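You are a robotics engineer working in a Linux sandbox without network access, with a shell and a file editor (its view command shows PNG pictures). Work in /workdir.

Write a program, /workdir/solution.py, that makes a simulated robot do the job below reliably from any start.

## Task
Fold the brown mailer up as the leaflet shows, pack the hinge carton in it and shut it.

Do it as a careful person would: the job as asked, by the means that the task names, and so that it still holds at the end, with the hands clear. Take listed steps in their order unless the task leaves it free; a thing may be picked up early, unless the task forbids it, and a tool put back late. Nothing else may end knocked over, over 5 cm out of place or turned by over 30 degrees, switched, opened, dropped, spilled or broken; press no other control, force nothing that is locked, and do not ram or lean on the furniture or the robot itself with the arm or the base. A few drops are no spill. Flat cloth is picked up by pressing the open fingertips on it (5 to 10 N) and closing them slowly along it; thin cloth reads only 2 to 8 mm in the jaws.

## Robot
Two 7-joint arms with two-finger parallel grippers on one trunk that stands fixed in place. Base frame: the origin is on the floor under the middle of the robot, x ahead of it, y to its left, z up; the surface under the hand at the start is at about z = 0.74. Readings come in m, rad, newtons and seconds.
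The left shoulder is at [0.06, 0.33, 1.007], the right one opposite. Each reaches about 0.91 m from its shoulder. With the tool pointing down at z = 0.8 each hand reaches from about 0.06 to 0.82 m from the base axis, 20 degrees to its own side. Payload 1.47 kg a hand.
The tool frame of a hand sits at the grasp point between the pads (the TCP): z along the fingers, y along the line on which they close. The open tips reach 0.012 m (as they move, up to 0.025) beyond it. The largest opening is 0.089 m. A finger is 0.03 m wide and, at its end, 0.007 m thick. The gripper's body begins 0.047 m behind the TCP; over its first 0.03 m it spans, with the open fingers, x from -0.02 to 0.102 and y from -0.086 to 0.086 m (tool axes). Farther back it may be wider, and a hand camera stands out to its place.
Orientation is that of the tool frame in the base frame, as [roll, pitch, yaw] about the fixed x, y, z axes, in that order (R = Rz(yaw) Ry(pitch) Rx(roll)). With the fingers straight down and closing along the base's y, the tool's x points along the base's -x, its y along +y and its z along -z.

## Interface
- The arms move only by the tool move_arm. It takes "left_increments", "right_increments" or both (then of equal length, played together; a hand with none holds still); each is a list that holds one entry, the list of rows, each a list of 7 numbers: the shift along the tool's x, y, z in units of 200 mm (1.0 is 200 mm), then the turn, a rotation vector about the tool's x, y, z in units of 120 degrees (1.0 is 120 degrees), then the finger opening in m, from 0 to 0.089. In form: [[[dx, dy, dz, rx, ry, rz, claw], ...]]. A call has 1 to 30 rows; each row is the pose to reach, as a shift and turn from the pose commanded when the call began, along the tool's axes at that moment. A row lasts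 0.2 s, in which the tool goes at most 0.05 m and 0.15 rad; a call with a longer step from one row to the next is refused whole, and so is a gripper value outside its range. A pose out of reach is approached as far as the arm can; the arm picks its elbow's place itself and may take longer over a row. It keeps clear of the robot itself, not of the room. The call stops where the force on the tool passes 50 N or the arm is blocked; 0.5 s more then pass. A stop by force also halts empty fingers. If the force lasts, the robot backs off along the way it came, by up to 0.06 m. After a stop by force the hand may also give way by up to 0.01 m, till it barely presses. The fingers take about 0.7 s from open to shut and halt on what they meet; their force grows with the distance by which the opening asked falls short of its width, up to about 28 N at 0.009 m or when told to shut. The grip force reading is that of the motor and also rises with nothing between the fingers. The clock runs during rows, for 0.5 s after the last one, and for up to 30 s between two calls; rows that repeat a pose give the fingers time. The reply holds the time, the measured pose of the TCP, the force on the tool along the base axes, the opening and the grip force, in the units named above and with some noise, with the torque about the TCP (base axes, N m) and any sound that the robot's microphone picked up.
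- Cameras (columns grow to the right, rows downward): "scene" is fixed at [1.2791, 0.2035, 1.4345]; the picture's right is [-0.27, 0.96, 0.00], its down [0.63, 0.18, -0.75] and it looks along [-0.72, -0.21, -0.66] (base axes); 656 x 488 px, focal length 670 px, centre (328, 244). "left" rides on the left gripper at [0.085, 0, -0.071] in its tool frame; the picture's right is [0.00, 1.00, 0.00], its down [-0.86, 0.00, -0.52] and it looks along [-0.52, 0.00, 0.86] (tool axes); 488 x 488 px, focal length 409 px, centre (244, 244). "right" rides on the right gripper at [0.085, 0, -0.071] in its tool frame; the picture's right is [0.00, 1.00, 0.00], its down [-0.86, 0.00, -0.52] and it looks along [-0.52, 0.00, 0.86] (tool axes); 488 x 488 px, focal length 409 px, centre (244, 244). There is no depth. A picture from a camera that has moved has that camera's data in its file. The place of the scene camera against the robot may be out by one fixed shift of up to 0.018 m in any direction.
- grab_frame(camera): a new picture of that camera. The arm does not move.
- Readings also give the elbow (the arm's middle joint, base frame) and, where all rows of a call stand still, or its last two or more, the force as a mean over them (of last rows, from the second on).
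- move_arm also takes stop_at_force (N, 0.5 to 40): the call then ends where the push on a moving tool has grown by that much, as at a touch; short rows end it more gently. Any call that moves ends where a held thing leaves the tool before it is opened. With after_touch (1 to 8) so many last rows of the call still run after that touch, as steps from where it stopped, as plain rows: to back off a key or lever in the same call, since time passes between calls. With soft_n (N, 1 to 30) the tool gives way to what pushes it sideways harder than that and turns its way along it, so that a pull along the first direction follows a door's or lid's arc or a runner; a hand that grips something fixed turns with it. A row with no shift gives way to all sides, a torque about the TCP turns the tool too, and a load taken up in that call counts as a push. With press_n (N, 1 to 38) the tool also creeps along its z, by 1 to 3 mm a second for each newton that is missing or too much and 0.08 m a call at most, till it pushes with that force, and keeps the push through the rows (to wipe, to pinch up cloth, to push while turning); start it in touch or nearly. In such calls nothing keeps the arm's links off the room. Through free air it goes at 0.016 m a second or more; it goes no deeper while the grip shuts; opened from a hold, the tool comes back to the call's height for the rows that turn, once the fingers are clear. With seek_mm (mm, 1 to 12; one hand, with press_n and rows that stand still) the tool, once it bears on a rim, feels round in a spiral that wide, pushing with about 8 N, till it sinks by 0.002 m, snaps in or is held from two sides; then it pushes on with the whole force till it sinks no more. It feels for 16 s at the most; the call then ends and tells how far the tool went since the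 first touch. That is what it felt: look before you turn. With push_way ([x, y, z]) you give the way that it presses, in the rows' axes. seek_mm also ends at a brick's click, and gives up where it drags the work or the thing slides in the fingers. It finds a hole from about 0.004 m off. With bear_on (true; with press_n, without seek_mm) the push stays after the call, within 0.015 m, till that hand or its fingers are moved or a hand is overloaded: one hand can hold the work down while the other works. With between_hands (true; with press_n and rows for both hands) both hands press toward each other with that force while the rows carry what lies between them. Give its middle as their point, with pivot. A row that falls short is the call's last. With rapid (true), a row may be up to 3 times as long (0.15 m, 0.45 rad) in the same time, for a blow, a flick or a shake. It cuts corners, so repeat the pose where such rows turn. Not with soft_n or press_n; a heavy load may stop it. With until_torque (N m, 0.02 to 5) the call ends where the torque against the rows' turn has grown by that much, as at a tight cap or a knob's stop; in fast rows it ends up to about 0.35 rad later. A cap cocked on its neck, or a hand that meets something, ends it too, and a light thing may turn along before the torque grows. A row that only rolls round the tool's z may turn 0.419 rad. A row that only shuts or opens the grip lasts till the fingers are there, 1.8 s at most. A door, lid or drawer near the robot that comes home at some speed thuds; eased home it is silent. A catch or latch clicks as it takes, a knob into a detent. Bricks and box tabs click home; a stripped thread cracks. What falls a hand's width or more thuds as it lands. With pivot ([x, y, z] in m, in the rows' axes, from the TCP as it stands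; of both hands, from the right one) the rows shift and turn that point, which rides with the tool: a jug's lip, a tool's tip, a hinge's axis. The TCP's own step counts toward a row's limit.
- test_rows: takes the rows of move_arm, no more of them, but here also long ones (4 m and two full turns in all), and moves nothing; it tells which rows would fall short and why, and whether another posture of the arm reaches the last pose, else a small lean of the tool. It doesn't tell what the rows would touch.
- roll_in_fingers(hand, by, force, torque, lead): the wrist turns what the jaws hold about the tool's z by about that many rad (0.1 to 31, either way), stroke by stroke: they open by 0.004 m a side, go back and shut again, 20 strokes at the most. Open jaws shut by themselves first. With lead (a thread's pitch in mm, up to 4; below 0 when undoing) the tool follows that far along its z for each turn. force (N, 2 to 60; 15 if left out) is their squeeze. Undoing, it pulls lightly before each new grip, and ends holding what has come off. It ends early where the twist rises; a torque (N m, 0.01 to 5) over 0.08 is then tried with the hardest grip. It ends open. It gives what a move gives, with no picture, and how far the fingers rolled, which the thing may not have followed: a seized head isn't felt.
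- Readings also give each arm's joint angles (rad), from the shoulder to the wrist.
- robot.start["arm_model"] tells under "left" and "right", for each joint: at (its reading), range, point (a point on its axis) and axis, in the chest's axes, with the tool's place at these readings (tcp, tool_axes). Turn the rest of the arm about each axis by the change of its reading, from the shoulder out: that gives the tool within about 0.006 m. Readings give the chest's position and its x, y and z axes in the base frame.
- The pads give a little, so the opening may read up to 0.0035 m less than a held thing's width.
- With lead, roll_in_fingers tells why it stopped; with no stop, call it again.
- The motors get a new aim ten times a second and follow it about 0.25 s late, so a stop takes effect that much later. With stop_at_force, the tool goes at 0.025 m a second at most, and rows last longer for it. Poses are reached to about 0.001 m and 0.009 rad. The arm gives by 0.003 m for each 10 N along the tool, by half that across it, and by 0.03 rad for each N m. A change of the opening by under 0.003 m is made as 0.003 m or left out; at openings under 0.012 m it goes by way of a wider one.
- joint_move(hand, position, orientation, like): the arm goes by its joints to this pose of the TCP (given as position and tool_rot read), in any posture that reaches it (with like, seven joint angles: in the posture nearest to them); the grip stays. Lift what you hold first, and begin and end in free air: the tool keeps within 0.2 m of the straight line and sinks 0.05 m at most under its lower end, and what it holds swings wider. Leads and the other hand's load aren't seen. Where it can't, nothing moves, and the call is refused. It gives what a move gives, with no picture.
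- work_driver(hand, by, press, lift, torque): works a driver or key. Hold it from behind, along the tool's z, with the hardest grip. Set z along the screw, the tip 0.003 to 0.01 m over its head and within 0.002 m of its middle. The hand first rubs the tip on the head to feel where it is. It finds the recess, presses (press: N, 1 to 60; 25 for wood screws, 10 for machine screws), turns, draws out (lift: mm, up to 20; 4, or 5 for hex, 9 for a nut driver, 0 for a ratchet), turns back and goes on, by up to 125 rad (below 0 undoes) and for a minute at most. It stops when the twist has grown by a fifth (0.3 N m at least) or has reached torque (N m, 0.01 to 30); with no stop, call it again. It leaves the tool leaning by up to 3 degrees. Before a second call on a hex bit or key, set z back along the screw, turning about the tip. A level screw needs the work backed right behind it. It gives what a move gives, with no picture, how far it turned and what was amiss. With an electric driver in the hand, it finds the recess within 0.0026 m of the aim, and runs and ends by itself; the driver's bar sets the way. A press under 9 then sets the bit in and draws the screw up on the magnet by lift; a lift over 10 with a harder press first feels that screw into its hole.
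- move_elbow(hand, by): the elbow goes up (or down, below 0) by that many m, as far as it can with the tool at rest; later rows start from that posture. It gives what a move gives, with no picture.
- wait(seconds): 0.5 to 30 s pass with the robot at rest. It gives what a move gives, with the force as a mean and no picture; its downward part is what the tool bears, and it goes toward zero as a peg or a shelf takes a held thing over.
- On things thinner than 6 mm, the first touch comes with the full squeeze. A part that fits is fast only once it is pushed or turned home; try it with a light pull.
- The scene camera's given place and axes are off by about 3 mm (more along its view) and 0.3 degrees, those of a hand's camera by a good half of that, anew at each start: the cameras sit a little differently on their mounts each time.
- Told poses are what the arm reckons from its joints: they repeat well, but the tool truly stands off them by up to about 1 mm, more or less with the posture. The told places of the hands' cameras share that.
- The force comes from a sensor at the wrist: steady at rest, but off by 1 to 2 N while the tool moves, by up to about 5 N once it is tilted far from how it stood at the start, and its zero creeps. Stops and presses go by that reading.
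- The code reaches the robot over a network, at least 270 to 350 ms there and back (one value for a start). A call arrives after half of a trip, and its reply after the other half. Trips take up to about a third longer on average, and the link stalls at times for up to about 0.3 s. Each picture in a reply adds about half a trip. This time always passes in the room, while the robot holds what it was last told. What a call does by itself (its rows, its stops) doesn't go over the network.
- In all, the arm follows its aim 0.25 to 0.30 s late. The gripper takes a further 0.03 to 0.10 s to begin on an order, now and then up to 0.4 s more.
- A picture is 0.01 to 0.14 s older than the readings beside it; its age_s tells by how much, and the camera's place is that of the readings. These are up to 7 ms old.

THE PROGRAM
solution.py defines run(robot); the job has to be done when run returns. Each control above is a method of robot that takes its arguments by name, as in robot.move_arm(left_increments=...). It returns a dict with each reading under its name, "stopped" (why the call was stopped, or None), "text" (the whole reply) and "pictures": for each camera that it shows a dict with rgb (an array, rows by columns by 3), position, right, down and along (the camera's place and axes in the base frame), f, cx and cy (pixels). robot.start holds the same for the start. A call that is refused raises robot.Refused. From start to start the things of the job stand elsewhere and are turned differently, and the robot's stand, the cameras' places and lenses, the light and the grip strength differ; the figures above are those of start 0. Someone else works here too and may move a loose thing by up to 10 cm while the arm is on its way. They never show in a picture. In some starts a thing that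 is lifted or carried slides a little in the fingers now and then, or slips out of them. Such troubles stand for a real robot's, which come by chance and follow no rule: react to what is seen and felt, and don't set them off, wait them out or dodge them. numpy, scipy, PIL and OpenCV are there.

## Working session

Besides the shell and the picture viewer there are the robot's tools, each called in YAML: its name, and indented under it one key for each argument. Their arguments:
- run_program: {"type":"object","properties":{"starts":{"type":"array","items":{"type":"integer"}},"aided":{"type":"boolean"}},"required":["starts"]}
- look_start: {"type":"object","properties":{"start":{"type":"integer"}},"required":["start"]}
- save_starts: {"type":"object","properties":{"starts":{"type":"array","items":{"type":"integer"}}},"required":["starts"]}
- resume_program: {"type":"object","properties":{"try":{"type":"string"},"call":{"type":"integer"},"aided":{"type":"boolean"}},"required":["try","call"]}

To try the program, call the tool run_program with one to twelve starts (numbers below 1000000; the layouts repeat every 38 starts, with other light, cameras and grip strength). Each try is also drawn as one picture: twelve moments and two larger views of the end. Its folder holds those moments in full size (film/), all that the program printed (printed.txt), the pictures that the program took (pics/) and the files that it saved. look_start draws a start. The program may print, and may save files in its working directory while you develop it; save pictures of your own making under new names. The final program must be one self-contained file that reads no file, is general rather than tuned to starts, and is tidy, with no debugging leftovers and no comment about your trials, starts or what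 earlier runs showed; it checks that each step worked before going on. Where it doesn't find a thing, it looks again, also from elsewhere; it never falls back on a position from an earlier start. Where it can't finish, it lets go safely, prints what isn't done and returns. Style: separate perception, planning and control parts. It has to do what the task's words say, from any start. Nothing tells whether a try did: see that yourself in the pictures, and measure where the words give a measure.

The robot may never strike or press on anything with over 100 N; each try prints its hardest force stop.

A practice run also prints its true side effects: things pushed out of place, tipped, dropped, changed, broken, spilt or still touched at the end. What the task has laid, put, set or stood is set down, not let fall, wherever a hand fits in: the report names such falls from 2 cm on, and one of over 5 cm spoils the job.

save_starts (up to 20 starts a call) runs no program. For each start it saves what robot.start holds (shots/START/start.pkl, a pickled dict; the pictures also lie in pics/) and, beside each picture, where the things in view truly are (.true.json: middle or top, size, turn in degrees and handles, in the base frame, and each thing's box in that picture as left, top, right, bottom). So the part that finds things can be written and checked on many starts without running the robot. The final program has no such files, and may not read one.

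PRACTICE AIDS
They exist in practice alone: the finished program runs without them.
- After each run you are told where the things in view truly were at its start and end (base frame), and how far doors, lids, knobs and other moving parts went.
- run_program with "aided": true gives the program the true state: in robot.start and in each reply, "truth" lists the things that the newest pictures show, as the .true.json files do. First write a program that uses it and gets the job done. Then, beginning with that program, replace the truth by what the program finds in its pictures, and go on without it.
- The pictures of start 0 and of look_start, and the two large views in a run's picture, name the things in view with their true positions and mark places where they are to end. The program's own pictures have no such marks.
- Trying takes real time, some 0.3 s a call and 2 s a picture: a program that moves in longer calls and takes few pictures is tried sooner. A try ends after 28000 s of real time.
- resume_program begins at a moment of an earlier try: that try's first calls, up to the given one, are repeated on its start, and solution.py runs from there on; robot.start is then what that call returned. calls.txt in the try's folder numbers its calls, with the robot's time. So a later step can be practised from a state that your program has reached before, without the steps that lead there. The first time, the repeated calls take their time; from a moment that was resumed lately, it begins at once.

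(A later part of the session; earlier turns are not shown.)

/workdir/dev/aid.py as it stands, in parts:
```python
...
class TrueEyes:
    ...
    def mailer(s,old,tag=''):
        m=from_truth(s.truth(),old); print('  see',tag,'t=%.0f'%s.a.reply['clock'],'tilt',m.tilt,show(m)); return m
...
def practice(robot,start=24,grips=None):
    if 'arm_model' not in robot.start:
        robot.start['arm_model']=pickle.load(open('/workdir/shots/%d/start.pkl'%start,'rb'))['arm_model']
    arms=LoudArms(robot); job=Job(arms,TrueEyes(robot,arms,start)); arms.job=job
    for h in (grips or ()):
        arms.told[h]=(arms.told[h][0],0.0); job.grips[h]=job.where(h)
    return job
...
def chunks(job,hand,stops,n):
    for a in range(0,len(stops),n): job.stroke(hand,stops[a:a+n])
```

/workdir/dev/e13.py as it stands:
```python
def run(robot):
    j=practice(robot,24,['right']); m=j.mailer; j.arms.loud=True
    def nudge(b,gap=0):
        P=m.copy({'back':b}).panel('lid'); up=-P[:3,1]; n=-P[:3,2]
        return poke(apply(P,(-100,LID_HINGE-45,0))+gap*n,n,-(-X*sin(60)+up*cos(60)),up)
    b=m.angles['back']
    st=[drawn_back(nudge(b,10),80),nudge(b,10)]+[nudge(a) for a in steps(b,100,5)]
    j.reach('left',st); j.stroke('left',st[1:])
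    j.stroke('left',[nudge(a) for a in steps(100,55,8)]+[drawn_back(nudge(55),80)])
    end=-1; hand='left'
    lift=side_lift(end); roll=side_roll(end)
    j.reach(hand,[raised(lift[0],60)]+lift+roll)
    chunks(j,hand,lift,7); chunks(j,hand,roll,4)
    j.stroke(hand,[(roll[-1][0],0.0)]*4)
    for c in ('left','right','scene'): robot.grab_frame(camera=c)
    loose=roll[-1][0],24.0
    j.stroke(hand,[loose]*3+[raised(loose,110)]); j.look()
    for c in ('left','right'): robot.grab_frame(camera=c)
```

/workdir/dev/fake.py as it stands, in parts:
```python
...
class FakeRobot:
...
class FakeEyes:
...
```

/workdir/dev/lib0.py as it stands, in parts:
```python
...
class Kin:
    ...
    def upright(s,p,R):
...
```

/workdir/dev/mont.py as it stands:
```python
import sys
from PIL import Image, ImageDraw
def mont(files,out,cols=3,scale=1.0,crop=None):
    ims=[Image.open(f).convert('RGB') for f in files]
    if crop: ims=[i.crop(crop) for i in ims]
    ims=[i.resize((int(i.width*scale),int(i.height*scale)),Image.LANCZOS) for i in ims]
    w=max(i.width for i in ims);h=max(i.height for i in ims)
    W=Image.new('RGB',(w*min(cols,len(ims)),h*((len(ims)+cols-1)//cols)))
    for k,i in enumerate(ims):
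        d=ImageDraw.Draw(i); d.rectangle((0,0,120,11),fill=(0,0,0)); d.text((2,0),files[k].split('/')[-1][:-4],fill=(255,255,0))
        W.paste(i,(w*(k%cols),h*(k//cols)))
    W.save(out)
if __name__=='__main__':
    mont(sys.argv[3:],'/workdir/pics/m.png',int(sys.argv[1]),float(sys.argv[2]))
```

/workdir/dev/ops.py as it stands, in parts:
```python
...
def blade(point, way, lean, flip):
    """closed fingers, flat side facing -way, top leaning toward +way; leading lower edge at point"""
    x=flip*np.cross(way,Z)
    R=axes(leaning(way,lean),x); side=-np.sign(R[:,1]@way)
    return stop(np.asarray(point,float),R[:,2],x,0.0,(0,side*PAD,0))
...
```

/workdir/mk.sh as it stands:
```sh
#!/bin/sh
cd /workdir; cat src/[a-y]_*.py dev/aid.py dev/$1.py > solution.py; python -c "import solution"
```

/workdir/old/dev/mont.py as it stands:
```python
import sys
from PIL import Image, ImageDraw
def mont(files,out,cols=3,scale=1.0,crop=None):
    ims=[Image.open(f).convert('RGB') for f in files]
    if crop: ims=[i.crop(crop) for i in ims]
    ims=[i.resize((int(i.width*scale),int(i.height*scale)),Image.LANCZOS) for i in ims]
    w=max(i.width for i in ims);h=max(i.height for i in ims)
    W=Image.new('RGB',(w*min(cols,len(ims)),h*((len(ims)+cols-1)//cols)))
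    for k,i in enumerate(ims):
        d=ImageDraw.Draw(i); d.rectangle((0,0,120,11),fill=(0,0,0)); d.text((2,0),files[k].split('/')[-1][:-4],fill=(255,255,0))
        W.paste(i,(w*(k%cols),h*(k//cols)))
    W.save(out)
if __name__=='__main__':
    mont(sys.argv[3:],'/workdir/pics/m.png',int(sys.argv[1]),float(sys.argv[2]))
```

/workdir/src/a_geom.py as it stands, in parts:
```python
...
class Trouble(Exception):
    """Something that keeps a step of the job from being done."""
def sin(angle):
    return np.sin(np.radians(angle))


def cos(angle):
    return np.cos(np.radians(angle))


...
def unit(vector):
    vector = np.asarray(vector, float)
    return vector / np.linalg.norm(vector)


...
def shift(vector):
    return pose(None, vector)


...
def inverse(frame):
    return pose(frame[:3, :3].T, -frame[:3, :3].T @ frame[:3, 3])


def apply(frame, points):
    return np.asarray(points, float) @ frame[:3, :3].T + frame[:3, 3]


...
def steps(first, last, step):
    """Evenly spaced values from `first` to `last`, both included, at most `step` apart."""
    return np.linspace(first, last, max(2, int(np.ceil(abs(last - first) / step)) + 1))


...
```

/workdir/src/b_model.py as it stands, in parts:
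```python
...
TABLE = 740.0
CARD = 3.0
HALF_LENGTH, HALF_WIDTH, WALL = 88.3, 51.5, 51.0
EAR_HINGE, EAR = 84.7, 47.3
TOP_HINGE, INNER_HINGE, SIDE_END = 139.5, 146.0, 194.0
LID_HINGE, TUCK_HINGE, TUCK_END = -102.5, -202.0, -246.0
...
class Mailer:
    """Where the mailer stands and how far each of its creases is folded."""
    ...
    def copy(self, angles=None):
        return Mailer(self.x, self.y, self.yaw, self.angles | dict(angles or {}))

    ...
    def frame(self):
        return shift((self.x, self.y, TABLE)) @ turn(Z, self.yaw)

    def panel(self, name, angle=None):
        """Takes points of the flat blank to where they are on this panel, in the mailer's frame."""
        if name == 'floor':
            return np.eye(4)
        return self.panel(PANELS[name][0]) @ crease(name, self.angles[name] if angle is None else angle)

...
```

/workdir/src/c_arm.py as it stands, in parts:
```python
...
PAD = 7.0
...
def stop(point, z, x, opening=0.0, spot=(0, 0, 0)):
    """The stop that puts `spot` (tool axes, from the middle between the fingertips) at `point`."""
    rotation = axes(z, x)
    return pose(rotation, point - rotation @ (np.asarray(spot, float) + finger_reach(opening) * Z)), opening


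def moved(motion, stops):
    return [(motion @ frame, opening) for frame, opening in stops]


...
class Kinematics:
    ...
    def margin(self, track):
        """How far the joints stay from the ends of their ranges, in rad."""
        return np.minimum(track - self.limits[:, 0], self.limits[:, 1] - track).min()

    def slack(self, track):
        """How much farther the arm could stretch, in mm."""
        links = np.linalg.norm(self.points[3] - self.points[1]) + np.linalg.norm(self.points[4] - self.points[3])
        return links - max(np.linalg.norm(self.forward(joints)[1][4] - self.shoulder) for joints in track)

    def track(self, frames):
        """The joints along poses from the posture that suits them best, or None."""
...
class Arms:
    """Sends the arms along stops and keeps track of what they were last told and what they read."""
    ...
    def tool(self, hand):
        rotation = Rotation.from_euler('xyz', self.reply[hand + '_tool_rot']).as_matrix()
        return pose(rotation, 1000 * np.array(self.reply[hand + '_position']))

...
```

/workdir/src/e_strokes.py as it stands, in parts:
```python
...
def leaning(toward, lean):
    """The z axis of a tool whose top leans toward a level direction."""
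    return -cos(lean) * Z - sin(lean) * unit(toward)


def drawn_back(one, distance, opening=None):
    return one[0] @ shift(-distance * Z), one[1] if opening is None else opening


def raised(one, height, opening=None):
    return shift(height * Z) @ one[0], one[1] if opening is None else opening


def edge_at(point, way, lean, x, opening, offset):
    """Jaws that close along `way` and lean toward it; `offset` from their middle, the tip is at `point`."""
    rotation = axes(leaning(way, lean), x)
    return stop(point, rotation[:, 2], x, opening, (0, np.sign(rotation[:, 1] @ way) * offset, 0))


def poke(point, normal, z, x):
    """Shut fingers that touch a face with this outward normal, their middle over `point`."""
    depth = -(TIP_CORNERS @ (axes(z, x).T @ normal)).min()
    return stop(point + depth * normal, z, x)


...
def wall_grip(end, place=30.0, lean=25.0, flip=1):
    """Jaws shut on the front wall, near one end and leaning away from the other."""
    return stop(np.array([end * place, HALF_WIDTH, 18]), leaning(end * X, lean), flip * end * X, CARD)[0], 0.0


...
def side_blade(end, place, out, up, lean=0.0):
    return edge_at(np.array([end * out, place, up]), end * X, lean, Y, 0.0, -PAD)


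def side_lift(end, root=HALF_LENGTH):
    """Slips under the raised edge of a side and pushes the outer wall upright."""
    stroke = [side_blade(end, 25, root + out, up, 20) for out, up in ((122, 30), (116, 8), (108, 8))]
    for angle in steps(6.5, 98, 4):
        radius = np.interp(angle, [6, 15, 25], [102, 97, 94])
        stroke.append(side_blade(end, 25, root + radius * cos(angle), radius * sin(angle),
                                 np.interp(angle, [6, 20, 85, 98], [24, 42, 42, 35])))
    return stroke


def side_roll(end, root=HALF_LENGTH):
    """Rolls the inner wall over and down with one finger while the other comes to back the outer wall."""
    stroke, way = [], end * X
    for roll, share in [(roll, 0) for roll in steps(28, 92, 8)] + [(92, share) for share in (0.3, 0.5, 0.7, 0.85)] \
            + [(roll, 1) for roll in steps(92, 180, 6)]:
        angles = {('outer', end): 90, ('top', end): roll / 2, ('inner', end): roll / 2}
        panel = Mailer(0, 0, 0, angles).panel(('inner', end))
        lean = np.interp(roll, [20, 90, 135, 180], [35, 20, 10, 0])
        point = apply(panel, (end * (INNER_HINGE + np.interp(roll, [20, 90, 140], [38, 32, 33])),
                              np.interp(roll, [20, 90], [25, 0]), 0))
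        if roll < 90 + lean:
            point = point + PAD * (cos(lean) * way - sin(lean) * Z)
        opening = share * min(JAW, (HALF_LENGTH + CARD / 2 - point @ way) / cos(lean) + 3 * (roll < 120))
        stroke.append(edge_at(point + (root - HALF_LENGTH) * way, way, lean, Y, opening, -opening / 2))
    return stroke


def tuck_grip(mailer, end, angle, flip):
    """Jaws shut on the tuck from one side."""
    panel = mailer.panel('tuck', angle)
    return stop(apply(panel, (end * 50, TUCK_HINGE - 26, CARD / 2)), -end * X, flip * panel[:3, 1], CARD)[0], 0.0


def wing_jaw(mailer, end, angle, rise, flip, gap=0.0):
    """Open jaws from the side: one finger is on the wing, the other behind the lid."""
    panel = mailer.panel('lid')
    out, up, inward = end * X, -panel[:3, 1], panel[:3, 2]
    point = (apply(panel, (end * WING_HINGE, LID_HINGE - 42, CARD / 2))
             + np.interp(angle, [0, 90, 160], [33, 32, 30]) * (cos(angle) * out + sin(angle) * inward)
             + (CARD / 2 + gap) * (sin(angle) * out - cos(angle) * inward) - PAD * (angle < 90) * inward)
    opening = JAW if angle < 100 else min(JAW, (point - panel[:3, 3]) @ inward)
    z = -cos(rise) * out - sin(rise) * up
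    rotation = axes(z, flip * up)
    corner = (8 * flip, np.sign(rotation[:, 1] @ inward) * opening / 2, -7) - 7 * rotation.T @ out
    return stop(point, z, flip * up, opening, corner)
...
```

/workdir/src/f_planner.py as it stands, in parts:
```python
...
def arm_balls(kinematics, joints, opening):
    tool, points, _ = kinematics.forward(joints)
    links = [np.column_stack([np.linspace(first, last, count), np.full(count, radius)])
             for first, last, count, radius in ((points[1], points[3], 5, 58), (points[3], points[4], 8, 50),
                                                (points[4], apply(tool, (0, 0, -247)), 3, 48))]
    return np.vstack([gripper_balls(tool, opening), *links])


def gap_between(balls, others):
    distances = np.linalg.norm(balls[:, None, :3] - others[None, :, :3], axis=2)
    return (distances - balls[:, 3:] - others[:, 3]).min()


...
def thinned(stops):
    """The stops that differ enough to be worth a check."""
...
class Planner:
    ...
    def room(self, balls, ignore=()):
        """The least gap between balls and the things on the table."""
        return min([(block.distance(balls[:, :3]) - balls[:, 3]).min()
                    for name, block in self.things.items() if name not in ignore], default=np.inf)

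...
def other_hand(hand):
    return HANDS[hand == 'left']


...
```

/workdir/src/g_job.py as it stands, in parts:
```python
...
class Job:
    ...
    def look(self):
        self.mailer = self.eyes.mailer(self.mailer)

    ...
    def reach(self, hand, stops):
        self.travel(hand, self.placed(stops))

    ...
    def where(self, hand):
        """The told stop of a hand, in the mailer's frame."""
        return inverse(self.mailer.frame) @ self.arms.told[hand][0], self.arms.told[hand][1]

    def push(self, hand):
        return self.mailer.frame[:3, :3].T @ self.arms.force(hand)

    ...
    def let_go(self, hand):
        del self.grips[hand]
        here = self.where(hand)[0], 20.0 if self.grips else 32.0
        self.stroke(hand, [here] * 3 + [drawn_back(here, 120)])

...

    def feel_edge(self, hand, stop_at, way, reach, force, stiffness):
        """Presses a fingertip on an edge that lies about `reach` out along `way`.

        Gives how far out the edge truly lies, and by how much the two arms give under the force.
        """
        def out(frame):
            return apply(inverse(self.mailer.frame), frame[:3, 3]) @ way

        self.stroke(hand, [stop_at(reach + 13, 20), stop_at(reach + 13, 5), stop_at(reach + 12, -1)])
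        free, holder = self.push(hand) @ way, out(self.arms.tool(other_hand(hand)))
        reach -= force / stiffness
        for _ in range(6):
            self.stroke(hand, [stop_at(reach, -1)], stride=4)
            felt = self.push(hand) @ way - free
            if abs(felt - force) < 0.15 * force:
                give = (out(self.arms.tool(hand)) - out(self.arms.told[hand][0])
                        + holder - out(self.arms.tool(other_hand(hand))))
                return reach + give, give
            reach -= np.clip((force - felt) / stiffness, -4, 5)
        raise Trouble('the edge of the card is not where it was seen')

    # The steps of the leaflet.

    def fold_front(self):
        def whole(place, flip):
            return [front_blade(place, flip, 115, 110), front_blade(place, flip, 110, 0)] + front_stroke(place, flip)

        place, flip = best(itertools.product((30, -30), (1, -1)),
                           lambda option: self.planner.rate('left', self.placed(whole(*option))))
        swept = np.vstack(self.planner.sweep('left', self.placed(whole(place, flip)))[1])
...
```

```bash
cd /workdir && cat > dev/off.py <<'EOF'
import sys; sys.path.insert(0,'/workdir')
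_n=__name__; __name__='off'
exec(open('/workdir/dev/fake.py').read())
def setup(n=24,box=(440,79,-90),angles=None):
    r=FakeRobot(n); a=Arms(r); j=Job(a,FakeEyes(n)); j.mailer=Mailer(*box,angles); return j
def why(j,hand,stops,other=None,m=None):
    m=m or j.mailer; st=thinned(moved(m.frame,stops)); k=j.arms.kinematics[hand]; tr=k.track([f for f,_ in st])
    if tr is None: return 'unreachable'
    B=[arm_balls(k,q,g) for q,(_,g) in zip(tr,st)]
    s='margin %.2f slack %.0f low %.0f room %.0f'%(k.margin(tr),k.slack(tr),min((b[4:,2]-b[4:,3]).min() for b in B)-TABLE,j.planner.room(np.vstack(B)))
    if other is not None: s+=' other %.0f'%gap_between(np.vstack(B),other)
    return s
def holder(j,hand,one,m=None):
    m=m or j.mailer; k=j.arms.kinematics[hand]; return arm_balls(k,k.track([m.frame@one[0]])[0],one[1])
EOF
cat > /tmp/t.py <<'EOF'
exec(open('/workdir/dev/off.py').read())
j=setup(angles={'back':47,'front':90}); m=j.mailer; H=holder(j,'right',wall_grip(1))
for lean in (30,45,60):
  for flip in (1,-1):
    for tw in (0,0.5,1):
      def nudge(b,gap=0):
        P=m.copy({'back':b}).panel('lid'); up=-P[:3,1]; n=-P[:3,2]; u2=unit(up*(1-tw)+Z*tw)
        return poke(apply(P,(-103,LID_HINGE-45,0))+gap*n,n,-(-X*sin(lean)+u2*cos(lean)),flip*up)
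      print(lean,flip,tw,why(j,'left',[drawn_back(nudge(47,10),80),nudge(47,10)]+[nudge(a) for a in steps(47,100,5)],H))
print(why(j,'left',side_lift(-1)+side_roll(-1),H))
EOF
python /tmp/t.py
```

```text
30 1 0 unreachable
30 1 0.5 unreachable
30 1 1 unreachable
30 -1 0 unreachable
30 -1 0.5 unreachable
30 -1 1 margin 0.18 slack 371 low 75 room 387 other 152
45 1 0 unreachable
45 1 0.5 unreachable
45 1 1 unreachable
45 -1 0 unreachable
45 -1 0.5 margin 0.05 slack 233 low 55 room 391 other 152
45 -1 1 margin 0.23 slack 364 low 57 room 390 other 153
60 1 0 unreachable
60 1 0.5 unreachable
60 1 1 unreachable
60 -1 0 margin 0.13 slack 330 low 6 room 394 other 153
60 -1 0.5 margin 0.19 slack 340 low 19 room 393 other 153
60 -1 1 margin 0.31 slack 350 low 22 room 392 other 154
margin 0.66 slack 285 low 36 room 262 other 65
```

```bash
cd /workdir && sed -i "s/-(-X\*sin(60)+up\*cos(60)),up)/-(-X*sin(60)+Z*cos(60)),-up)/; s/(-100,LID_HINGE-45,0)/(-103,LID_HINGE-45,0)/; s/nudge(b,10)/nudge(b,16)/g" dev/e13.py && ./mk.sh e13
```

```text
(no output)
```

resume_program:
  try: "030_start24"
  call: 90
  aided: true

```text
start 24: the program ran to its end; ended at 267 s after 29 calls; force stops 0; side effects: rb box front is still touched; picture: runs/032_start24/film.png
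truly, at the start (base frame, m): brown mailer middle [0.566, 0.059, 0.741], turned -179.0 degrees; hinge carton middle [0.816, -0.001, 0.753], turned -17.0 degrees; brown mailer inside top [0.567, 0.055, 0.743], turned -179.0 degrees; mailer leaflet middle [0.55, -0.304, 0.873], turned 180.0 degrees; brown mailer right front ear middle [0.457, 0.132, 0.741], turned to -0.0 degrees (shut 90.0, open 0.0); brown mailer right wall top middle [0.424, 0.056, 0.741], turned to -0.0 degrees (shut 90.0, open 0.0); brown mailer right inner wall middle [0.396, 0.055, 0.741], turned to 0.0 degrees (shut 90.0, open 0.0); brown mailer right outer wall middle [0.452, 0.057, 0.741], turned to -0.0 degrees (shut 90.0, open 0.0); brown mailer front wall middle [0.565, 0.136, 0.741], turned to 0.0 degrees (shut 90.0, open 0.0); brown mailer right lid wing middle [0.475, -0.096, 0.741], turned to 0.0 degrees (shut 90.0, open 0.0); brown mailer tuck flap middle [0.572, -0.165, 0.741], turned to -0.0 degrees (shut 90.0, open 0.0); brown mailer right back ear middle [0.461, -0.019, 0.741], turned to 0.0 degrees (shut 90.0, open 0.0); brown mailer lid middle [0.57, -0.093, 0.741], turned to -0.0 degrees (shut 90.0, open 0.0); brown mailer back wall middle [0.568, -0.018, 0.741], turned to -0.0 degrees (shut 90.0, open 0.0); brown mailer left front ear middle [0.672, 0.138, 0.741], turned to -0.0 degrees (shut 90.0, open 0.0); brown mailer left lid wing middle [0.665, -0.092, 0.741], turned to 0.0 degrees (shut 90.0, open 0.0)
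truly, at the end (base frame, m): brown mailer middle [0.44, 0.079, 0.742], turned 90.0 degrees; hinge carton middle [0.816, -0.001, 0.753], turned -17.0 degrees; brown mailer inside top [0.436, 0.079, 0.743], turned 90.0 degrees; brown mailer front wall middle [0.491, 0.079, 0.767], turned to 89.6 degrees (shut 90.0, open 0.0); brown mailer left front ear middle [0.469, -0.007, 0.766], turned to 89.1 degrees (shut 90.0, open 0.0); brown mailer right inner wall middle [0.439, 0.18, 0.803], turned to 57.8 degrees (shut 90.0, open 0.0); brown mailer left outer wall middle [0.44, -0.035, 0.742], turned to 0.2 degrees (shut 90.0, open 0.0); brown mailer right wall top middle [0.44, 0.2, 0.785], turned to 35.4 degrees (shut 90.0, open 0.0); brown mailer right lid wing middle [0.34, 0.174, 0.831], turned to 1.4 degrees (shut 90.0, open 0.0); brown mailer left wall top middle [0.439, -0.064, 0.742], turned to 0.8 degrees (shut 90.0, open 0.0); brown mailer back wall middle [0.376, 0.079, 0.764], turned to 61.7 degrees (shut 90.0, open 0.0); brown mailer right front ear middle [0.469, 0.164, 0.766], turned to 89.8 degrees (shut 90.0, open 0.0); brown mailer right back ear middle [0.396, 0.166, 0.773], turned to 84.5 degrees (shut 90.0, open 0.0); brown mailer right outer wall middle [0.44, 0.183, 0.762], turned to 50.4 degrees (shut 90.0, open 0.0); brown mailer lid middle [0.34, 0.079, 0.83], turned to 0.5 degrees (shut 90.0, open 0.0); brown mailer left inner wall middle [0.439, -0.092, 0.742], turned to 0.0 degrees (shut 90.0, open 0.0)
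truly, parts that move: brown mailer right front ear turns from 90 (shut) to 0 (open) degrees: -0 at the start, -0 to 90.4 on the way, 89.8 at the end; brown mailer right wall top turns from 90 (shut) to 0 (open) degrees: -0 at the start, -0.1 to 69.4 on the way, 35.4 at the end; brown mailer right inner wall turns from 90 (shut) to 0 (open) degrees: 0 at the start, 0 to 101.2 on the way, 57.8 at the end; brown mailer right outer wall turns from 90 (shut) to 0 (open) degrees: -0 at the start, -0 to 90.6 on the way, 50.4 at the end; brown mailer front wall turns from 90 (shut) to 0 (open) degrees: 0 at the start, 0 to 90.7 on the way, 89.6 at the end; brown mailer right lid wing turns from 90 (shut) to 0 (open) degrees: 0 at the start, 0 to 8 on the way, 1.4 at the end; brown mailer tuck flap turns from 90 (shut) to 0 (open) degrees: -0 at the start, -0 to 1.3 on the way, 1.3 at the end; brown mailer right back ear turns from 90 (shut) to 0 (open) degrees: 0 at the start, 0 to 98.6 on the way, 84.5 at the end
survey (440.0 79.0 -90.0) front=90 back=47 fe+=89 fe-=90 be-=89 o-=6
   228 l[-102.4  -48.9   98.7] F[ 0.2 -1.4  1.1] g0.0 box [0. 1.] -1 t1 front=91 back=93 lid=6 fe+=89 fe-=90 be-=89 w-=8 o-=6
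   232 l[-171.9 -120.4  110.1] F[-0.  -0.2  0.5] g0.0 box [0. 0.] 0 t0 back=63 lid=1 w-=2
   237 l[-187.9   26.    27.4] F[-5.3 -0.5  1.6] g0.0 box [4. 1.] 0 t0 o-=14 t-=6 i-=6
   239 l[-160.1   25.3   65.1] F[-3.6  0.1  2.4] g0.0 box [3. 0.] 0 t0 back=61 o-=32 t-=16 i-=14
   242 l[-119.7   24.9   87.5] F[-1.8  0.6  3. ] g0.0 box [1. 0.] 0 t0 o-=61 t-=18
   244 l[-81.8  24.5  89. ] F[-1.5 -0.1 -0.1] g0.0 box [0. 0.] 0 t0 be-=91 o-=90 t-=12 i-=6
   246 l[-65.3  14.3  79.4] F[-1.9  1.3  1.9] g0.0 box [ 1. -1.] 0 t0 be-=93 t-=35 i-=12
   248 l[-58.3   4.5  61.8] F[-0.3  2.5  5.1] g0.0 box [ 1. -1.] 0 t0 be-=99 t-=64 i-=17
   249 l[-68.    0.9  52.8] F[3.1 1.7 5.5] g26.8 box [ 0. -1.] 0 t0 be-=84 o-=80 t-=69 i-=30
   252 l[-74.5   0.7  46.9] F[0.2 0.9 8.6] g38.0 box [ 0. -1.] 0 t0 t-=60 i-=50
   253 l[-71.8   1.2  37.4] F[-0.9  0.9  7.9] g38.0 box [ 0. -1.] 0 t0 be-=94 o-=89 t-=54 i-=72
   255 l[-73.3   1.6  32.6] F[ 2.3 -4.  18.1] g29.9 box [ 0. -1.] 0 t0 be-=88 o-=88 t-=50 i-=91
   256 l[-75.2   2.   31.7] F[ 8.8 -4.  22.9] g29.9 box [ 0. -1.] 0 t0 t-=47 i-=98
   258 l[-75.8   2.1  31.6] F[10.3 -3.4 22.5] g29.9 box [ 0. -1.] 0 t0 i-=100
   259 l[-76.1   2.2  31.6] F[ 9.  -3.6 22.7] g29.9 box [ 0. -1.] 0 t0 t-=45
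   263 l[-72.7   1.5  34.2] F[1.  0.4 1.8] g29.9 STOP stopped in row 1 (left hand): the held thing left the tool; the commanded pose i box [0. 0.] 0 t0 back=63 i-=95
   265 l[-85.1   0.  129.3] F[0.1 0.2 0.1] g24.4 box [0. 0.] 0 t0 be-=84 o-=50 t-=35 i-=58
  see  t=265 tilt 0 (440.0 79.0 -90.0) front=90 back=62 fe+=89 fe-=90 be-=84 o-=50 t-=35 i-=58
```

```bash
cd /workdir && ls runs/032_start24/pics | grep png; python dev/mont.py 3 1.0 $(ls runs/032_start24/pics/*.png | tail -6)
```

```text
121_scene.png
122_scene.png
123_left.png
124_right.png
146_left.png
147_right.png
148_scene.png
151_scene.png
152_left.png
153_right.png
```

View /workdir/pics/m.png

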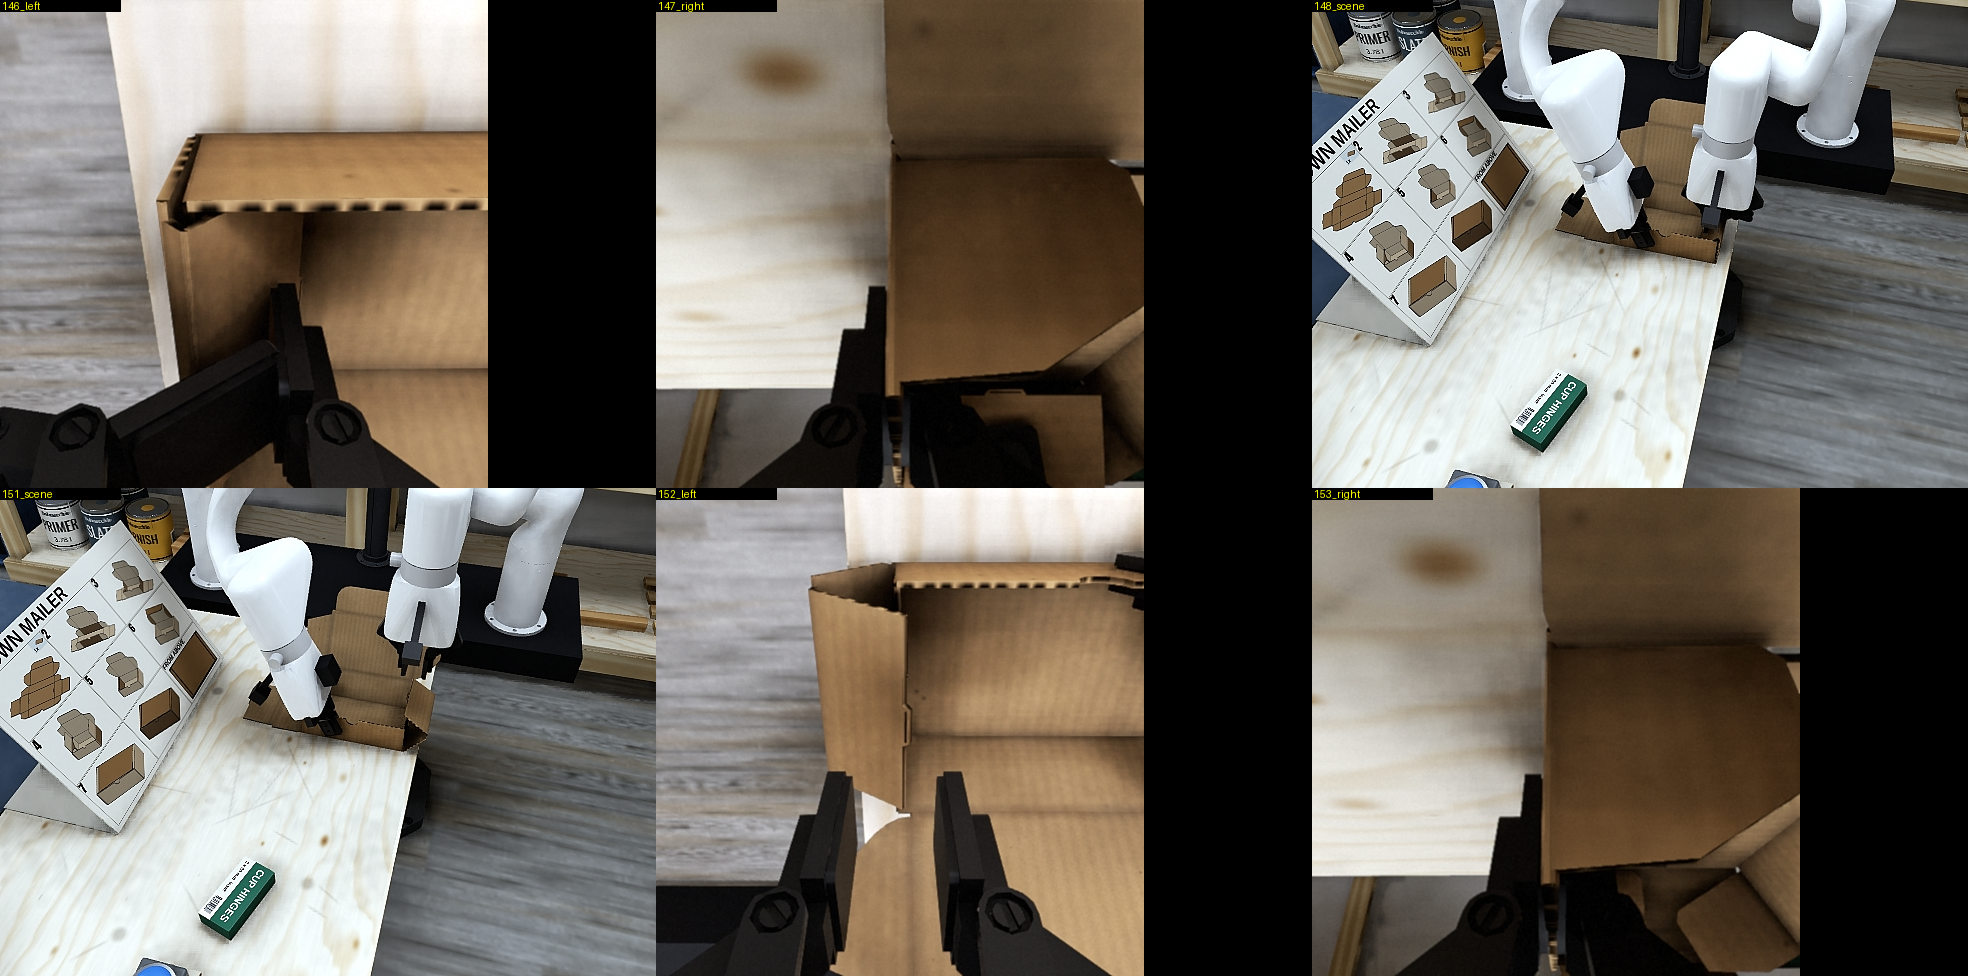

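```bash
cd /workdir && for r in 011 012 013 014 015 019 020; do echo == $r; grep -i -B1 -E "top|rest" runs/${r}_start24/printed.txt | cut -c1-200 | head -16; done
```

```text
== 011
l tip[ 2.2 -1.2  2.5] F[0.8 0.6 8.5] g83
l tip[-20.4  11.2   3.4] F[0.4 0.8 2.8] g88 STOP stopped in row 4 (left hand): the held thing left the tool; 
== 012
  drag t=10 (548 58 2 t0) 
0 -20 0 (0, 40, 0) l tip[ 2.6 -1.9  3. ] F[-0.2  0.4  1.1] g0 STOP stopped in row 7 (left hand): the force on the tool passed i
--
0 -10 25 (-40, 0, 0) l tip[ 3.3 -1.7  8.2] F[-11.3   7.4  35.2] g0
   l tip[-3.9 -3.1  9. ] F[-0.4  0.3  1.2] g0 STOP stopped in row 6 (left hand): the force on the tool passed i
--
60 -10 0 (0, 40, 0) l tip[ 3.5 -0.4  2.5] F[-4.1  5.  21.7] g62
   l tip[3.1 0.6 3.2] F[-0.2  1.5  4. ] g59 STOP stopped in row 4 (left hand): the force on the tool passed i
--
60 -10 0 (40, 0, 0) l tip[ 1.5 -0.9  2.3] F[-6.7  4.7 21.9] g62
   l tip[39.1 -5.7  3.2] F[-1.3  0.6  3. ] g59 STOP stopped in row 8 (left hand): the force on the tool passed i
--
60 -8 25 (0, -40, 0) l tip[ 3.2 -0.7  8.2] F[-8.6  7.2 30.4] g63
   l tip[ 5.6 -3.1  8.7] F[-1.5  0.6  4.1] g59 STOP stopped in row 3 (left hand): the force on the tool passed i
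== 013
l tip[-0.2 23.6 20.9] F[0.  0.3 0.4] g0
Ftop t=31 (569 60 1 t0) 
Frest t=36 (569 60 1 t0) 
== 014
== 015
l tip[30.4 25.4 24.3] F[-5.   8.1  9.1] g0
Ftop t=34 (570 61 1 t0) front=142 fe+=-15 fe-=-15
Frest t=39 (570 61 1 t0) front=76 fe+=-2 fe-=-2
== 019
== 020
```

```bash
cd /workdir
python - <<'EOF'
p='src/e_strokes.py'; s=open(p).read()
a=s.index('def side_roll'); b=s.index('def tuck_grip')
s=s[:a]+'''def side_roll(end, root=HALF_LENGTH):
    """Rolls the inner wall over and down with one finger while the other comes to back the outer wall."""
    stroke, way = [], end * X
    course = ([(roll, 0) for roll in steps(28, 78, 5)] + [(78, share) for share in steps(0.25, 1, 0.15)]
              + [(roll, 1) for roll in steps(78, 180, 5)])
    for roll, share in course:
        angles = {('outer', end): 90, ('top', end): roll / 2, ('inner', end): roll / 2}
        panel = Mailer(0, 0, 0, angles).panel(('inner', end))
        lean = np.interp(roll, [28, 78, 110, 135, 180], [32, 0, 12, 10, 0])
        point = apply(panel, (end * (INNER_HINGE + np.interp(roll, [20, 78, 140], [38, 33, 33])),
                              np.interp(roll, [20, 78], [25, 0]), 0))
        if roll < 90 + lean:
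            point = point + PAD * (cos(lean) * way - sin(lean) * Z)
        opening = share * ((HALF_LENGTH + CARD / 2 - point @ way) / cos(lean) + np.interp(roll, [100, 135], [14, 0]))
        stroke.append(edge_at(point + (root - HALF_LENGTH) * way, way, lean, Y, opening, -opening / 2))
    return stroke


def notch_finger(end, angle, depth):
    """Shut fingers on the slanted edge of a back ear, with the back wall at this angle."""
    up, out = cos(angle) * -Y + sin(angle) * Z, sin(angle) * Y + cos(angle) * Z
    corner = (end * EAR_HINGE, -HALF_WIDTH, CARD / 2) + (42.5 - 0.53 * depth) * out + (43.7 - 0.85 * depth) * up
    return stop(corner, leaning(Y, 8), Y, 0.0, (-8, 0, -7))


def notch_stroke(mailer, end):
    """Draws the back wall upright by an ear, and ends in the notch between that ear and the front one."""
    begin = mailer.angles['back']
    above = notch_finger(end, begin, -8)
    return ([raised(above, 80), above] + [notch_finger(end, begin, depth) for depth in (-3, 0, 3)]
            + [notch_finger(end, angle, 6) for angle in steps(begin, 91, 3)])


'''+s[b:]
open(p,'w').write(s)
EOF
cat > dev/e13.py <<'EOF'
def run(robot):
    j=practice(robot,24,['right']); m=j.mailer; j.arms.loud=True
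    st=notch_stroke(m,-1); j.reach('left',st); chunks(j,'left',st[1:],5)
    for k in range(3):
        f=j.push('left'); d=np.clip((f-(0,0,20))/2.0,-3,3)*(0,1,1)
        j.stroke('left',moved(shift(d),[j.where('left')]))
    for c in ('left','right'): robot.grab_frame(camera=c)
    j.let_go('right'); j.look()
    end=1; hand='right'; blade=functools.partial(side_blade,end,25)
    whole=[blade(SIDE_END+12,90)]+side_lift(end)+side_roll(end)
    j.reach(hand,whole)
    edge,give=j.feel_edge(hand,blade,end*X,SIDE_END,5.5,1.8); print('edge',edge,give)
    L=SIDE_END-HALF_LENGTH; root=edge-L
    st=[blade(root+(L-give)*cos(a),(L-give)*sin(a)-1) for a in steps(0,42,2)]
    chunks(j,hand,st,11)
    j.stroke(hand,[blade(root+L*cos(a)+g,L*sin(a)) for a,g in ((35,3),(25,8),(15,16))])
    lift=side_lift(end,root); roll=side_roll(end,root)
    chunks(j,hand,lift,14); chunks(j,hand,roll,5)
    j.stroke(hand,[(roll[-1][0],0.0)]*4)
    for c in ('left','right'): robot.grab_frame(camera=c)
    loose=roll[-1][0],24.0
    j.stroke(hand,[loose]*3+[raised(loose,110)]); j.look()
    for c in ('right',): robot.grab_frame(camera=c)
EOF
./mk.sh e13; cat > /tmp/t.py <<'EOF'
exec(open('/workdir/dev/off.py').read())
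j=setup(angles={'back':47,'front':90}); m=j.mailer; H=holder(j,'right',wall_grip(1))
print(why(j,'left',notch_stroke(m,-1),H)); H=holder(j,'left',notch_stroke(m,-1)[-1])
print(why(j,'right',[side_blade(1,25,206,90)]+side_lift(1)+side_roll(1),H))
EOF
python /tmp/t.py
```

```text
margin 0.71 slack 276 low 73 room 254 other 62
margin 0.76 slack 220 low 36 room 12 other 45
```

resume_program:
  try: "030_start24"
  call: 90
  aided: true

```text
start 24: the program ran to its end; ended at 283 s after 38 calls; force stops 0; side effects: rb box right front ear is still touched; rb box right back ear is still touched; picture: runs/033_start24/film.png
truly, at the start (base frame, m): brown mailer middle [0.566, 0.059, 0.741], turned -179.0 degrees; hinge carton middle [0.816, -0.001, 0.753], turned -17.0 degrees; brown mailer inside top [0.567, 0.055, 0.743], turned -179.0 degrees; mailer leaflet middle [0.55, -0.304, 0.873], turned 180.0 degrees; brown mailer right front ear middle [0.457, 0.132, 0.741], turned to -0.0 degrees (shut 90.0, open 0.0); brown mailer right wall top middle [0.424, 0.056, 0.741], turned to -0.0 degrees (shut 90.0, open 0.0); brown mailer right inner wall middle [0.396, 0.055, 0.741], turned to 0.0 degrees (shut 90.0, open 0.0); brown mailer right outer wall middle [0.452, 0.057, 0.741], turned to -0.0 degrees (shut 90.0, open 0.0); brown mailer front wall middle [0.565, 0.136, 0.741], turned to 0.0 degrees (shut 90.0, open 0.0); brown mailer right lid wing middle [0.475, -0.096, 0.741], turned to 0.0 degrees (shut 90.0, open 0.0); brown mailer tuck flap middle [0.572, -0.165, 0.741], turned to -0.0 degrees (shut 90.0, open 0.0); brown mailer right back ear middle [0.461, -0.019, 0.741], turned to 0.0 degrees (shut 90.0, open 0.0); brown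 mailer lid middle [0.57, -0.093, 0.741], turned to -0.0 degrees (shut 90.0, open 0.0); brown mailer back wall middle [0.568, -0.018, 0.741], turned to -0.0 degrees (shut 90.0, open 0.0); brown mailer left front ear middle [0.672, 0.138, 0.741], turned to -0.0 degrees (shut 90.0, open 0.0); brown mailer left lid wing middle [0.665, -0.092, 0.741], turned to 0.0 degrees (shut 90.0, open 0.0)
truly, at the end (base frame, m): brown mailer middle [0.44, 0.081, 0.741], turned 90.0 degrees; hinge carton middle [0.816, -0.001, 0.753], turned -17.0 degrees; brown mailer inside top [0.436, 0.081, 0.743], turned 90.0 degrees; brown mailer right back ear middle [0.412, 0.164, 0.765], turned to 95.5 degrees (shut 90.0, open 0.0); brown mailer right front ear middle [0.469, 0.164, 0.766], turned to 94.9 degrees (shut 90.0, open 0.0); brown mailer right lid wing middle [0.392, 0.177, 0.843], turned to 0.2 degrees (shut 90.0, open 0.0); brown mailer right outer wall middle [0.44, 0.195, 0.746], turned to 9.7 degrees (shut 90.0, open 0.0); brown mailer left lid wing middle [0.393, -0.014, 0.843], turned to 0.3 degrees (shut 90.0, open 0.0); brown mailer right wall top middle [0.44, 0.223, 0.751], turned to -0.1 degrees (shut 90.0, open 0.0); brown mailer lid middle [0.393, 0.081, 0.842], turned to -1.2 degrees (shut 90.0, open 0.0); brown mailer tuck flap middle [0.395, 0.081, 0.914], turned to -0.0 degrees (shut 90.0, open 0.0); brown mailer back wall middle [0.39, 0.081, 0.767], turned to 92.7 degrees (shut 90.0, open 0.0); brown mailer right inner wall middle [0.44, 0.251, 0.755], turned to 0.1 degrees (shut 90.0, open 0.0); brown mailer front wall middle [0.492, 0.082, 0.767], turned to 90.0 degrees (shut 90.0, open 0.0); brown mailer left front ear middle [0.47, -0.005, 0.766], turned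 to 86.8 degrees (shut 90.0, open 0.0); brown mailer left back ear middle [0.413, -0.005, 0.765], turned to 86.1 degrees (shut 90.0, open 0.0)
truly, parts that move: brown mailer right front ear turns from 90 (shut) to 0 (open) degrees: -0 at the start, -0 to 94.9 on the way, 94.9 at the end; brown mailer right wall top turns from 90 (shut) to 0 (open) degrees: -0 at the start, -0.1 to -0 on the way, -0.1 at the end; brown mailer right inner wall turns from 90 (shut) to 0 (open) degrees: 0 at the start, 0 to 0.1 on the way, 0.1 at the end; brown mailer right outer wall turns from 90 (shut) to 0 (open) degrees: -0 at the start, -0 to 10.3 on the way, 9.7 at the end; brown mailer front wall turns from 90 (shut) to 0 (open) degrees: 0 at the start, 0 to 90.1 on the way, 90 at the end; brown mailer right lid wing turns from 90 (shut) to 0 (open) degrees: 0 at the start, 0 to 0.2 on the way, 0.2 at the end; brown mailer tuck flap turns from 90 (shut) to 0 (open) degrees: -0 at the start, -0 to 1.3 on the way, -0 at the end; brown mailer right back ear turns from 90 (shut) to 0 (open) degrees: 0 at the start, 0 to 95.5 on the way, 95.5 at the end
survey (440.0 79.0 -90.0) front=90 back=47 fe+=89 fe-=90 be-=89 o-=6
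   225 l[-83.4 -35.9  55.9] F[ 0.   4.1 11.1] g0.0 box [0. 0.] 0 t0 front=90 back=56 fe+=89 fe-=90 be-=90 o-=6
   227 l[-84.  -25.   50.5] F[0.2 2.1 8.3] g0.0 box [ 0. -1.] 0 t0 back=68
   228 l[-83.9 -11.4  44.8] F[-0.5  2.9  7.8] g0.0 box [ 0. -1.] 0 t0 back=85
   230 l[-83.6  -3.8  39.9] F[-1.1 -6.5 19.5] g0.0 box [0. 0.] 0 t0 back=93
   231 l[-83.6  -3.8  39.9] F[-1.3 -1.7 17.9] g0.0 box [0. 0.] 0 t0 
   232 l[-83.6  -3.9  40. ] F[-2.1 -0.7 19.3] g0.0 box [0. 0.] 0 t0 
   234 l[-83.6  -3.9  39.9] F[-2.4 -1.5 21.3] g0.0 box [0. 0.] 0 t0 
   238 r[ 78.9  51.3 126.3] F[ 0.3  0.2 -0.2] g32.0 box [1. 0.] 0 t0 
  see  t=238 tilt 0 (440.0 78.0 -90.0) front=90 back=93 fe+=89 be+=87 fe-=90 be-=90 o-=6
   240 r[ 78.1  51.  126.7] F[0.5 0.3 0. ] g0.0 box [0. 0.] 0 t0 be+=87
   244 r[212.5  25.6   1.4] F[ 2.5 -1.4  7.2] g0.0 box [0. 0.] 0 t0 
   246 r[201.1  26.8   1.5] F[ 8.6 -0.5  7.9] g0.0 box [0. 0.] 0 t0 
edge 193.9 2.9555555555555486
   249 r[194.1  25.7  33.2] F[5.8 0.9 0.7] g0.0 box [-1. -1.] 0 t0 o+=7 t+=11 i+=11
   252 r[171.2  25.1  67.3] F[ 0.2  0.3 -0.1] g0.0 box [-1. -1.] 0 t0 o+=0 t+=2 i+=-2
   253 r[213.   25.2  27. ] F[ 0.7  0.4 -0.1] g0.0 box [-1. -1.] 0 t0 
   258 r[158.2  25.   63.6] F[ 0.2  0.3 -0.2] g0.0 box [-1. -1.] 0 t0 
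   261 r[80.4 25.5 88.6] F[ 0.7  0.3 -0.5] g0.0 box [-1. -1.] 0 t0 i+=0
   263 r[66.6 13.  80.9] F[0.3 0.7 0. ] g0.0 box [-1. -1.] 0 t0 
   265 r[60.4  3.6 70.4] F[5.3 0.3 3.9] g0.0 box [-1. -1.] 0 t7 fe-=94 be-=96 o-=9
   267 r[74.2 -0.  65.5] F[ 0.8  0.5 -1. ] g30.7 box [-1. -1.] 0 t4 lid=-2 o-=10
   269 r[79.9  0.2 57.9] F[ 0.1  0.3 -0.3] g44.7 box [-1. -1.] 0 t0 be-=93
   270 r[74.8  0.3 40.4] F[0.3 0.6 0.1] g48.1 box [-1. -1.] 0 t0 fe-=92
   272 r[74.3  1.2 36.8] F[ 9.4 -3.7 15.1] g31.7 box [-1. -1.] 0 t0 
   275 r[80.3  2.9 34.7] F[16.5 -6.5 25.6] g20.0 box [-2.  0.] 0 t0 lid=0 w+=2
   276 r[86.   3.6 34.4] F[18.5 -8.3 29.7] g9.6 box [-3.  0.] 0 t0 
   278 r[84.7  3.8 34.8] F[16.8 -6.6 28.6] g3.6 box [-3.  0.] 0 t0 fe+=87
   282 r[ 85.   -0.5 128.6] F[ 0.9  0.1 -0.9] g23.9 box [-3.  0.] 0 t0 lid=-1 w+=0 fe-=95 be-=96
  see  t=282 tilt 0 (440.0 81.0 -90.0) front=90 back=93 fe+=87 be+=86 fe-=95 be-=96 o-=10
```

```bash
cd /workdir
python - <<'EOF'
p='src/e_strokes.py'; s=open(p).read()
a=s.index('def side_lift'); b=s.index('def side_roll')
s=s[:a]+'''def side_lift(end, root=HALF_LENGTH, give=3.0, low=0.0):
    """Lifts the edge of a side by friction, leans in under it and pushes the outer wall upright."""
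    length = SIDE_END - HALF_LENGTH - give
    stroke = []
    for angle in (*steps(0, 22, 1.25), *steps(25, 98, 4)):
        radius = np.interp(angle, [0, 7, 22, 30], [length, length - 0.6, 95, 94])
        stroke.append(side_blade(end, 25, root + radius * cos(angle), radius * sin(angle) + low * cos(angle),
                                 np.interp(angle, [7, 22, 85, 98], [0, 38, 42, 35])))
    return stroke


'''+s[b:]
open(p,'w').write(s)
p='src/g_job.py'; s=open(p).read()
a=s.index('    def feel_edge'); b=s.index('    # The steps of the leaflet')
s=s[:a]+'''    def feel_edge(self, hand, stop_at, way, reach, force):
        """Presses a fingertip on an edge that lies about `reach` out along `way`.

        Gives how far out the edge truly lies, by how much the two arms give under the force, and the height
        of the tip, which is on the table or, beyond the table's rim, a little lower.
        """
        def place(frame):
            return apply(inverse(self.mailer.frame), frame[:3, 3])

        def lag():
            return place(self.arms.tool(hand)) - place(self.arms.told[hand][0])

        self.stroke(hand, [stop_at(reach + 14, up) for up in (20, 8, 4, 0, -4)])
        low = -4.5 + lag()[2]
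        self.stroke(hand, [stop_at(reach + 9, low)], stride=4)
        free, holder = self.push(hand) @ way, place(self.arms.tool(other_hand(hand)))
        reach -= force / 2.2
        for _ in range(7):
            self.stroke(hand, [stop_at(reach, low)], stride=4)
            felt = self.push(hand) @ way - free
            if abs(felt - force) < 0.17 * force:
                give = (lag() + holder - place(self.arms.tool(other_hand(hand)))) @ way
                return reach + give, give, low
            reach -= np.clip((force - felt) / 1.8, -4, 5)
        raise Trouble('the edge of the card is not where it was seen')

'''+s[b:]
open(p,'w').write(s)
EOF
cat > dev/e13.py <<'EOF'
def run(robot):
    j=practice(robot,24); m=j.mailer; j.arms.loud=True
    end=1; hand='right'; blade=functools.partial(side_blade,end,25)
    whole=[blade(SIDE_END+12,90)]+side_lift(end)+side_roll(end)
    j.reach(hand,whole)
    edge,give,low=j.feel_edge(hand,blade,end*X,SIDE_END,6); print('edge',edge,give,low)
    L=SIDE_END-HALF_LENGTH; root=edge-L
    lift=side_lift(end,root,give,low); roll=side_roll(end,root)
    chunks(j,hand,lift,7); chunks(j,hand,roll,5)
    j.stroke(hand,[(roll[-1][0],0.0)]*4)
    for c in ('left','right'): robot.grab_frame(camera=c)
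    loose=roll[-1][0],24.0
    j.stroke(hand,[loose]*3+[raised(loose,110)]); j.look()
    for c in ('right',): robot.grab_frame(camera=c)
EOF
./mk.sh e13; grep -n "23[6-9]\.\|240\." runs/033_start24/calls.txt
```

```text
104:104 237.9 s move_arm
105:105 238.2 s grab_frame
106:106 239.7 s move_arm
```

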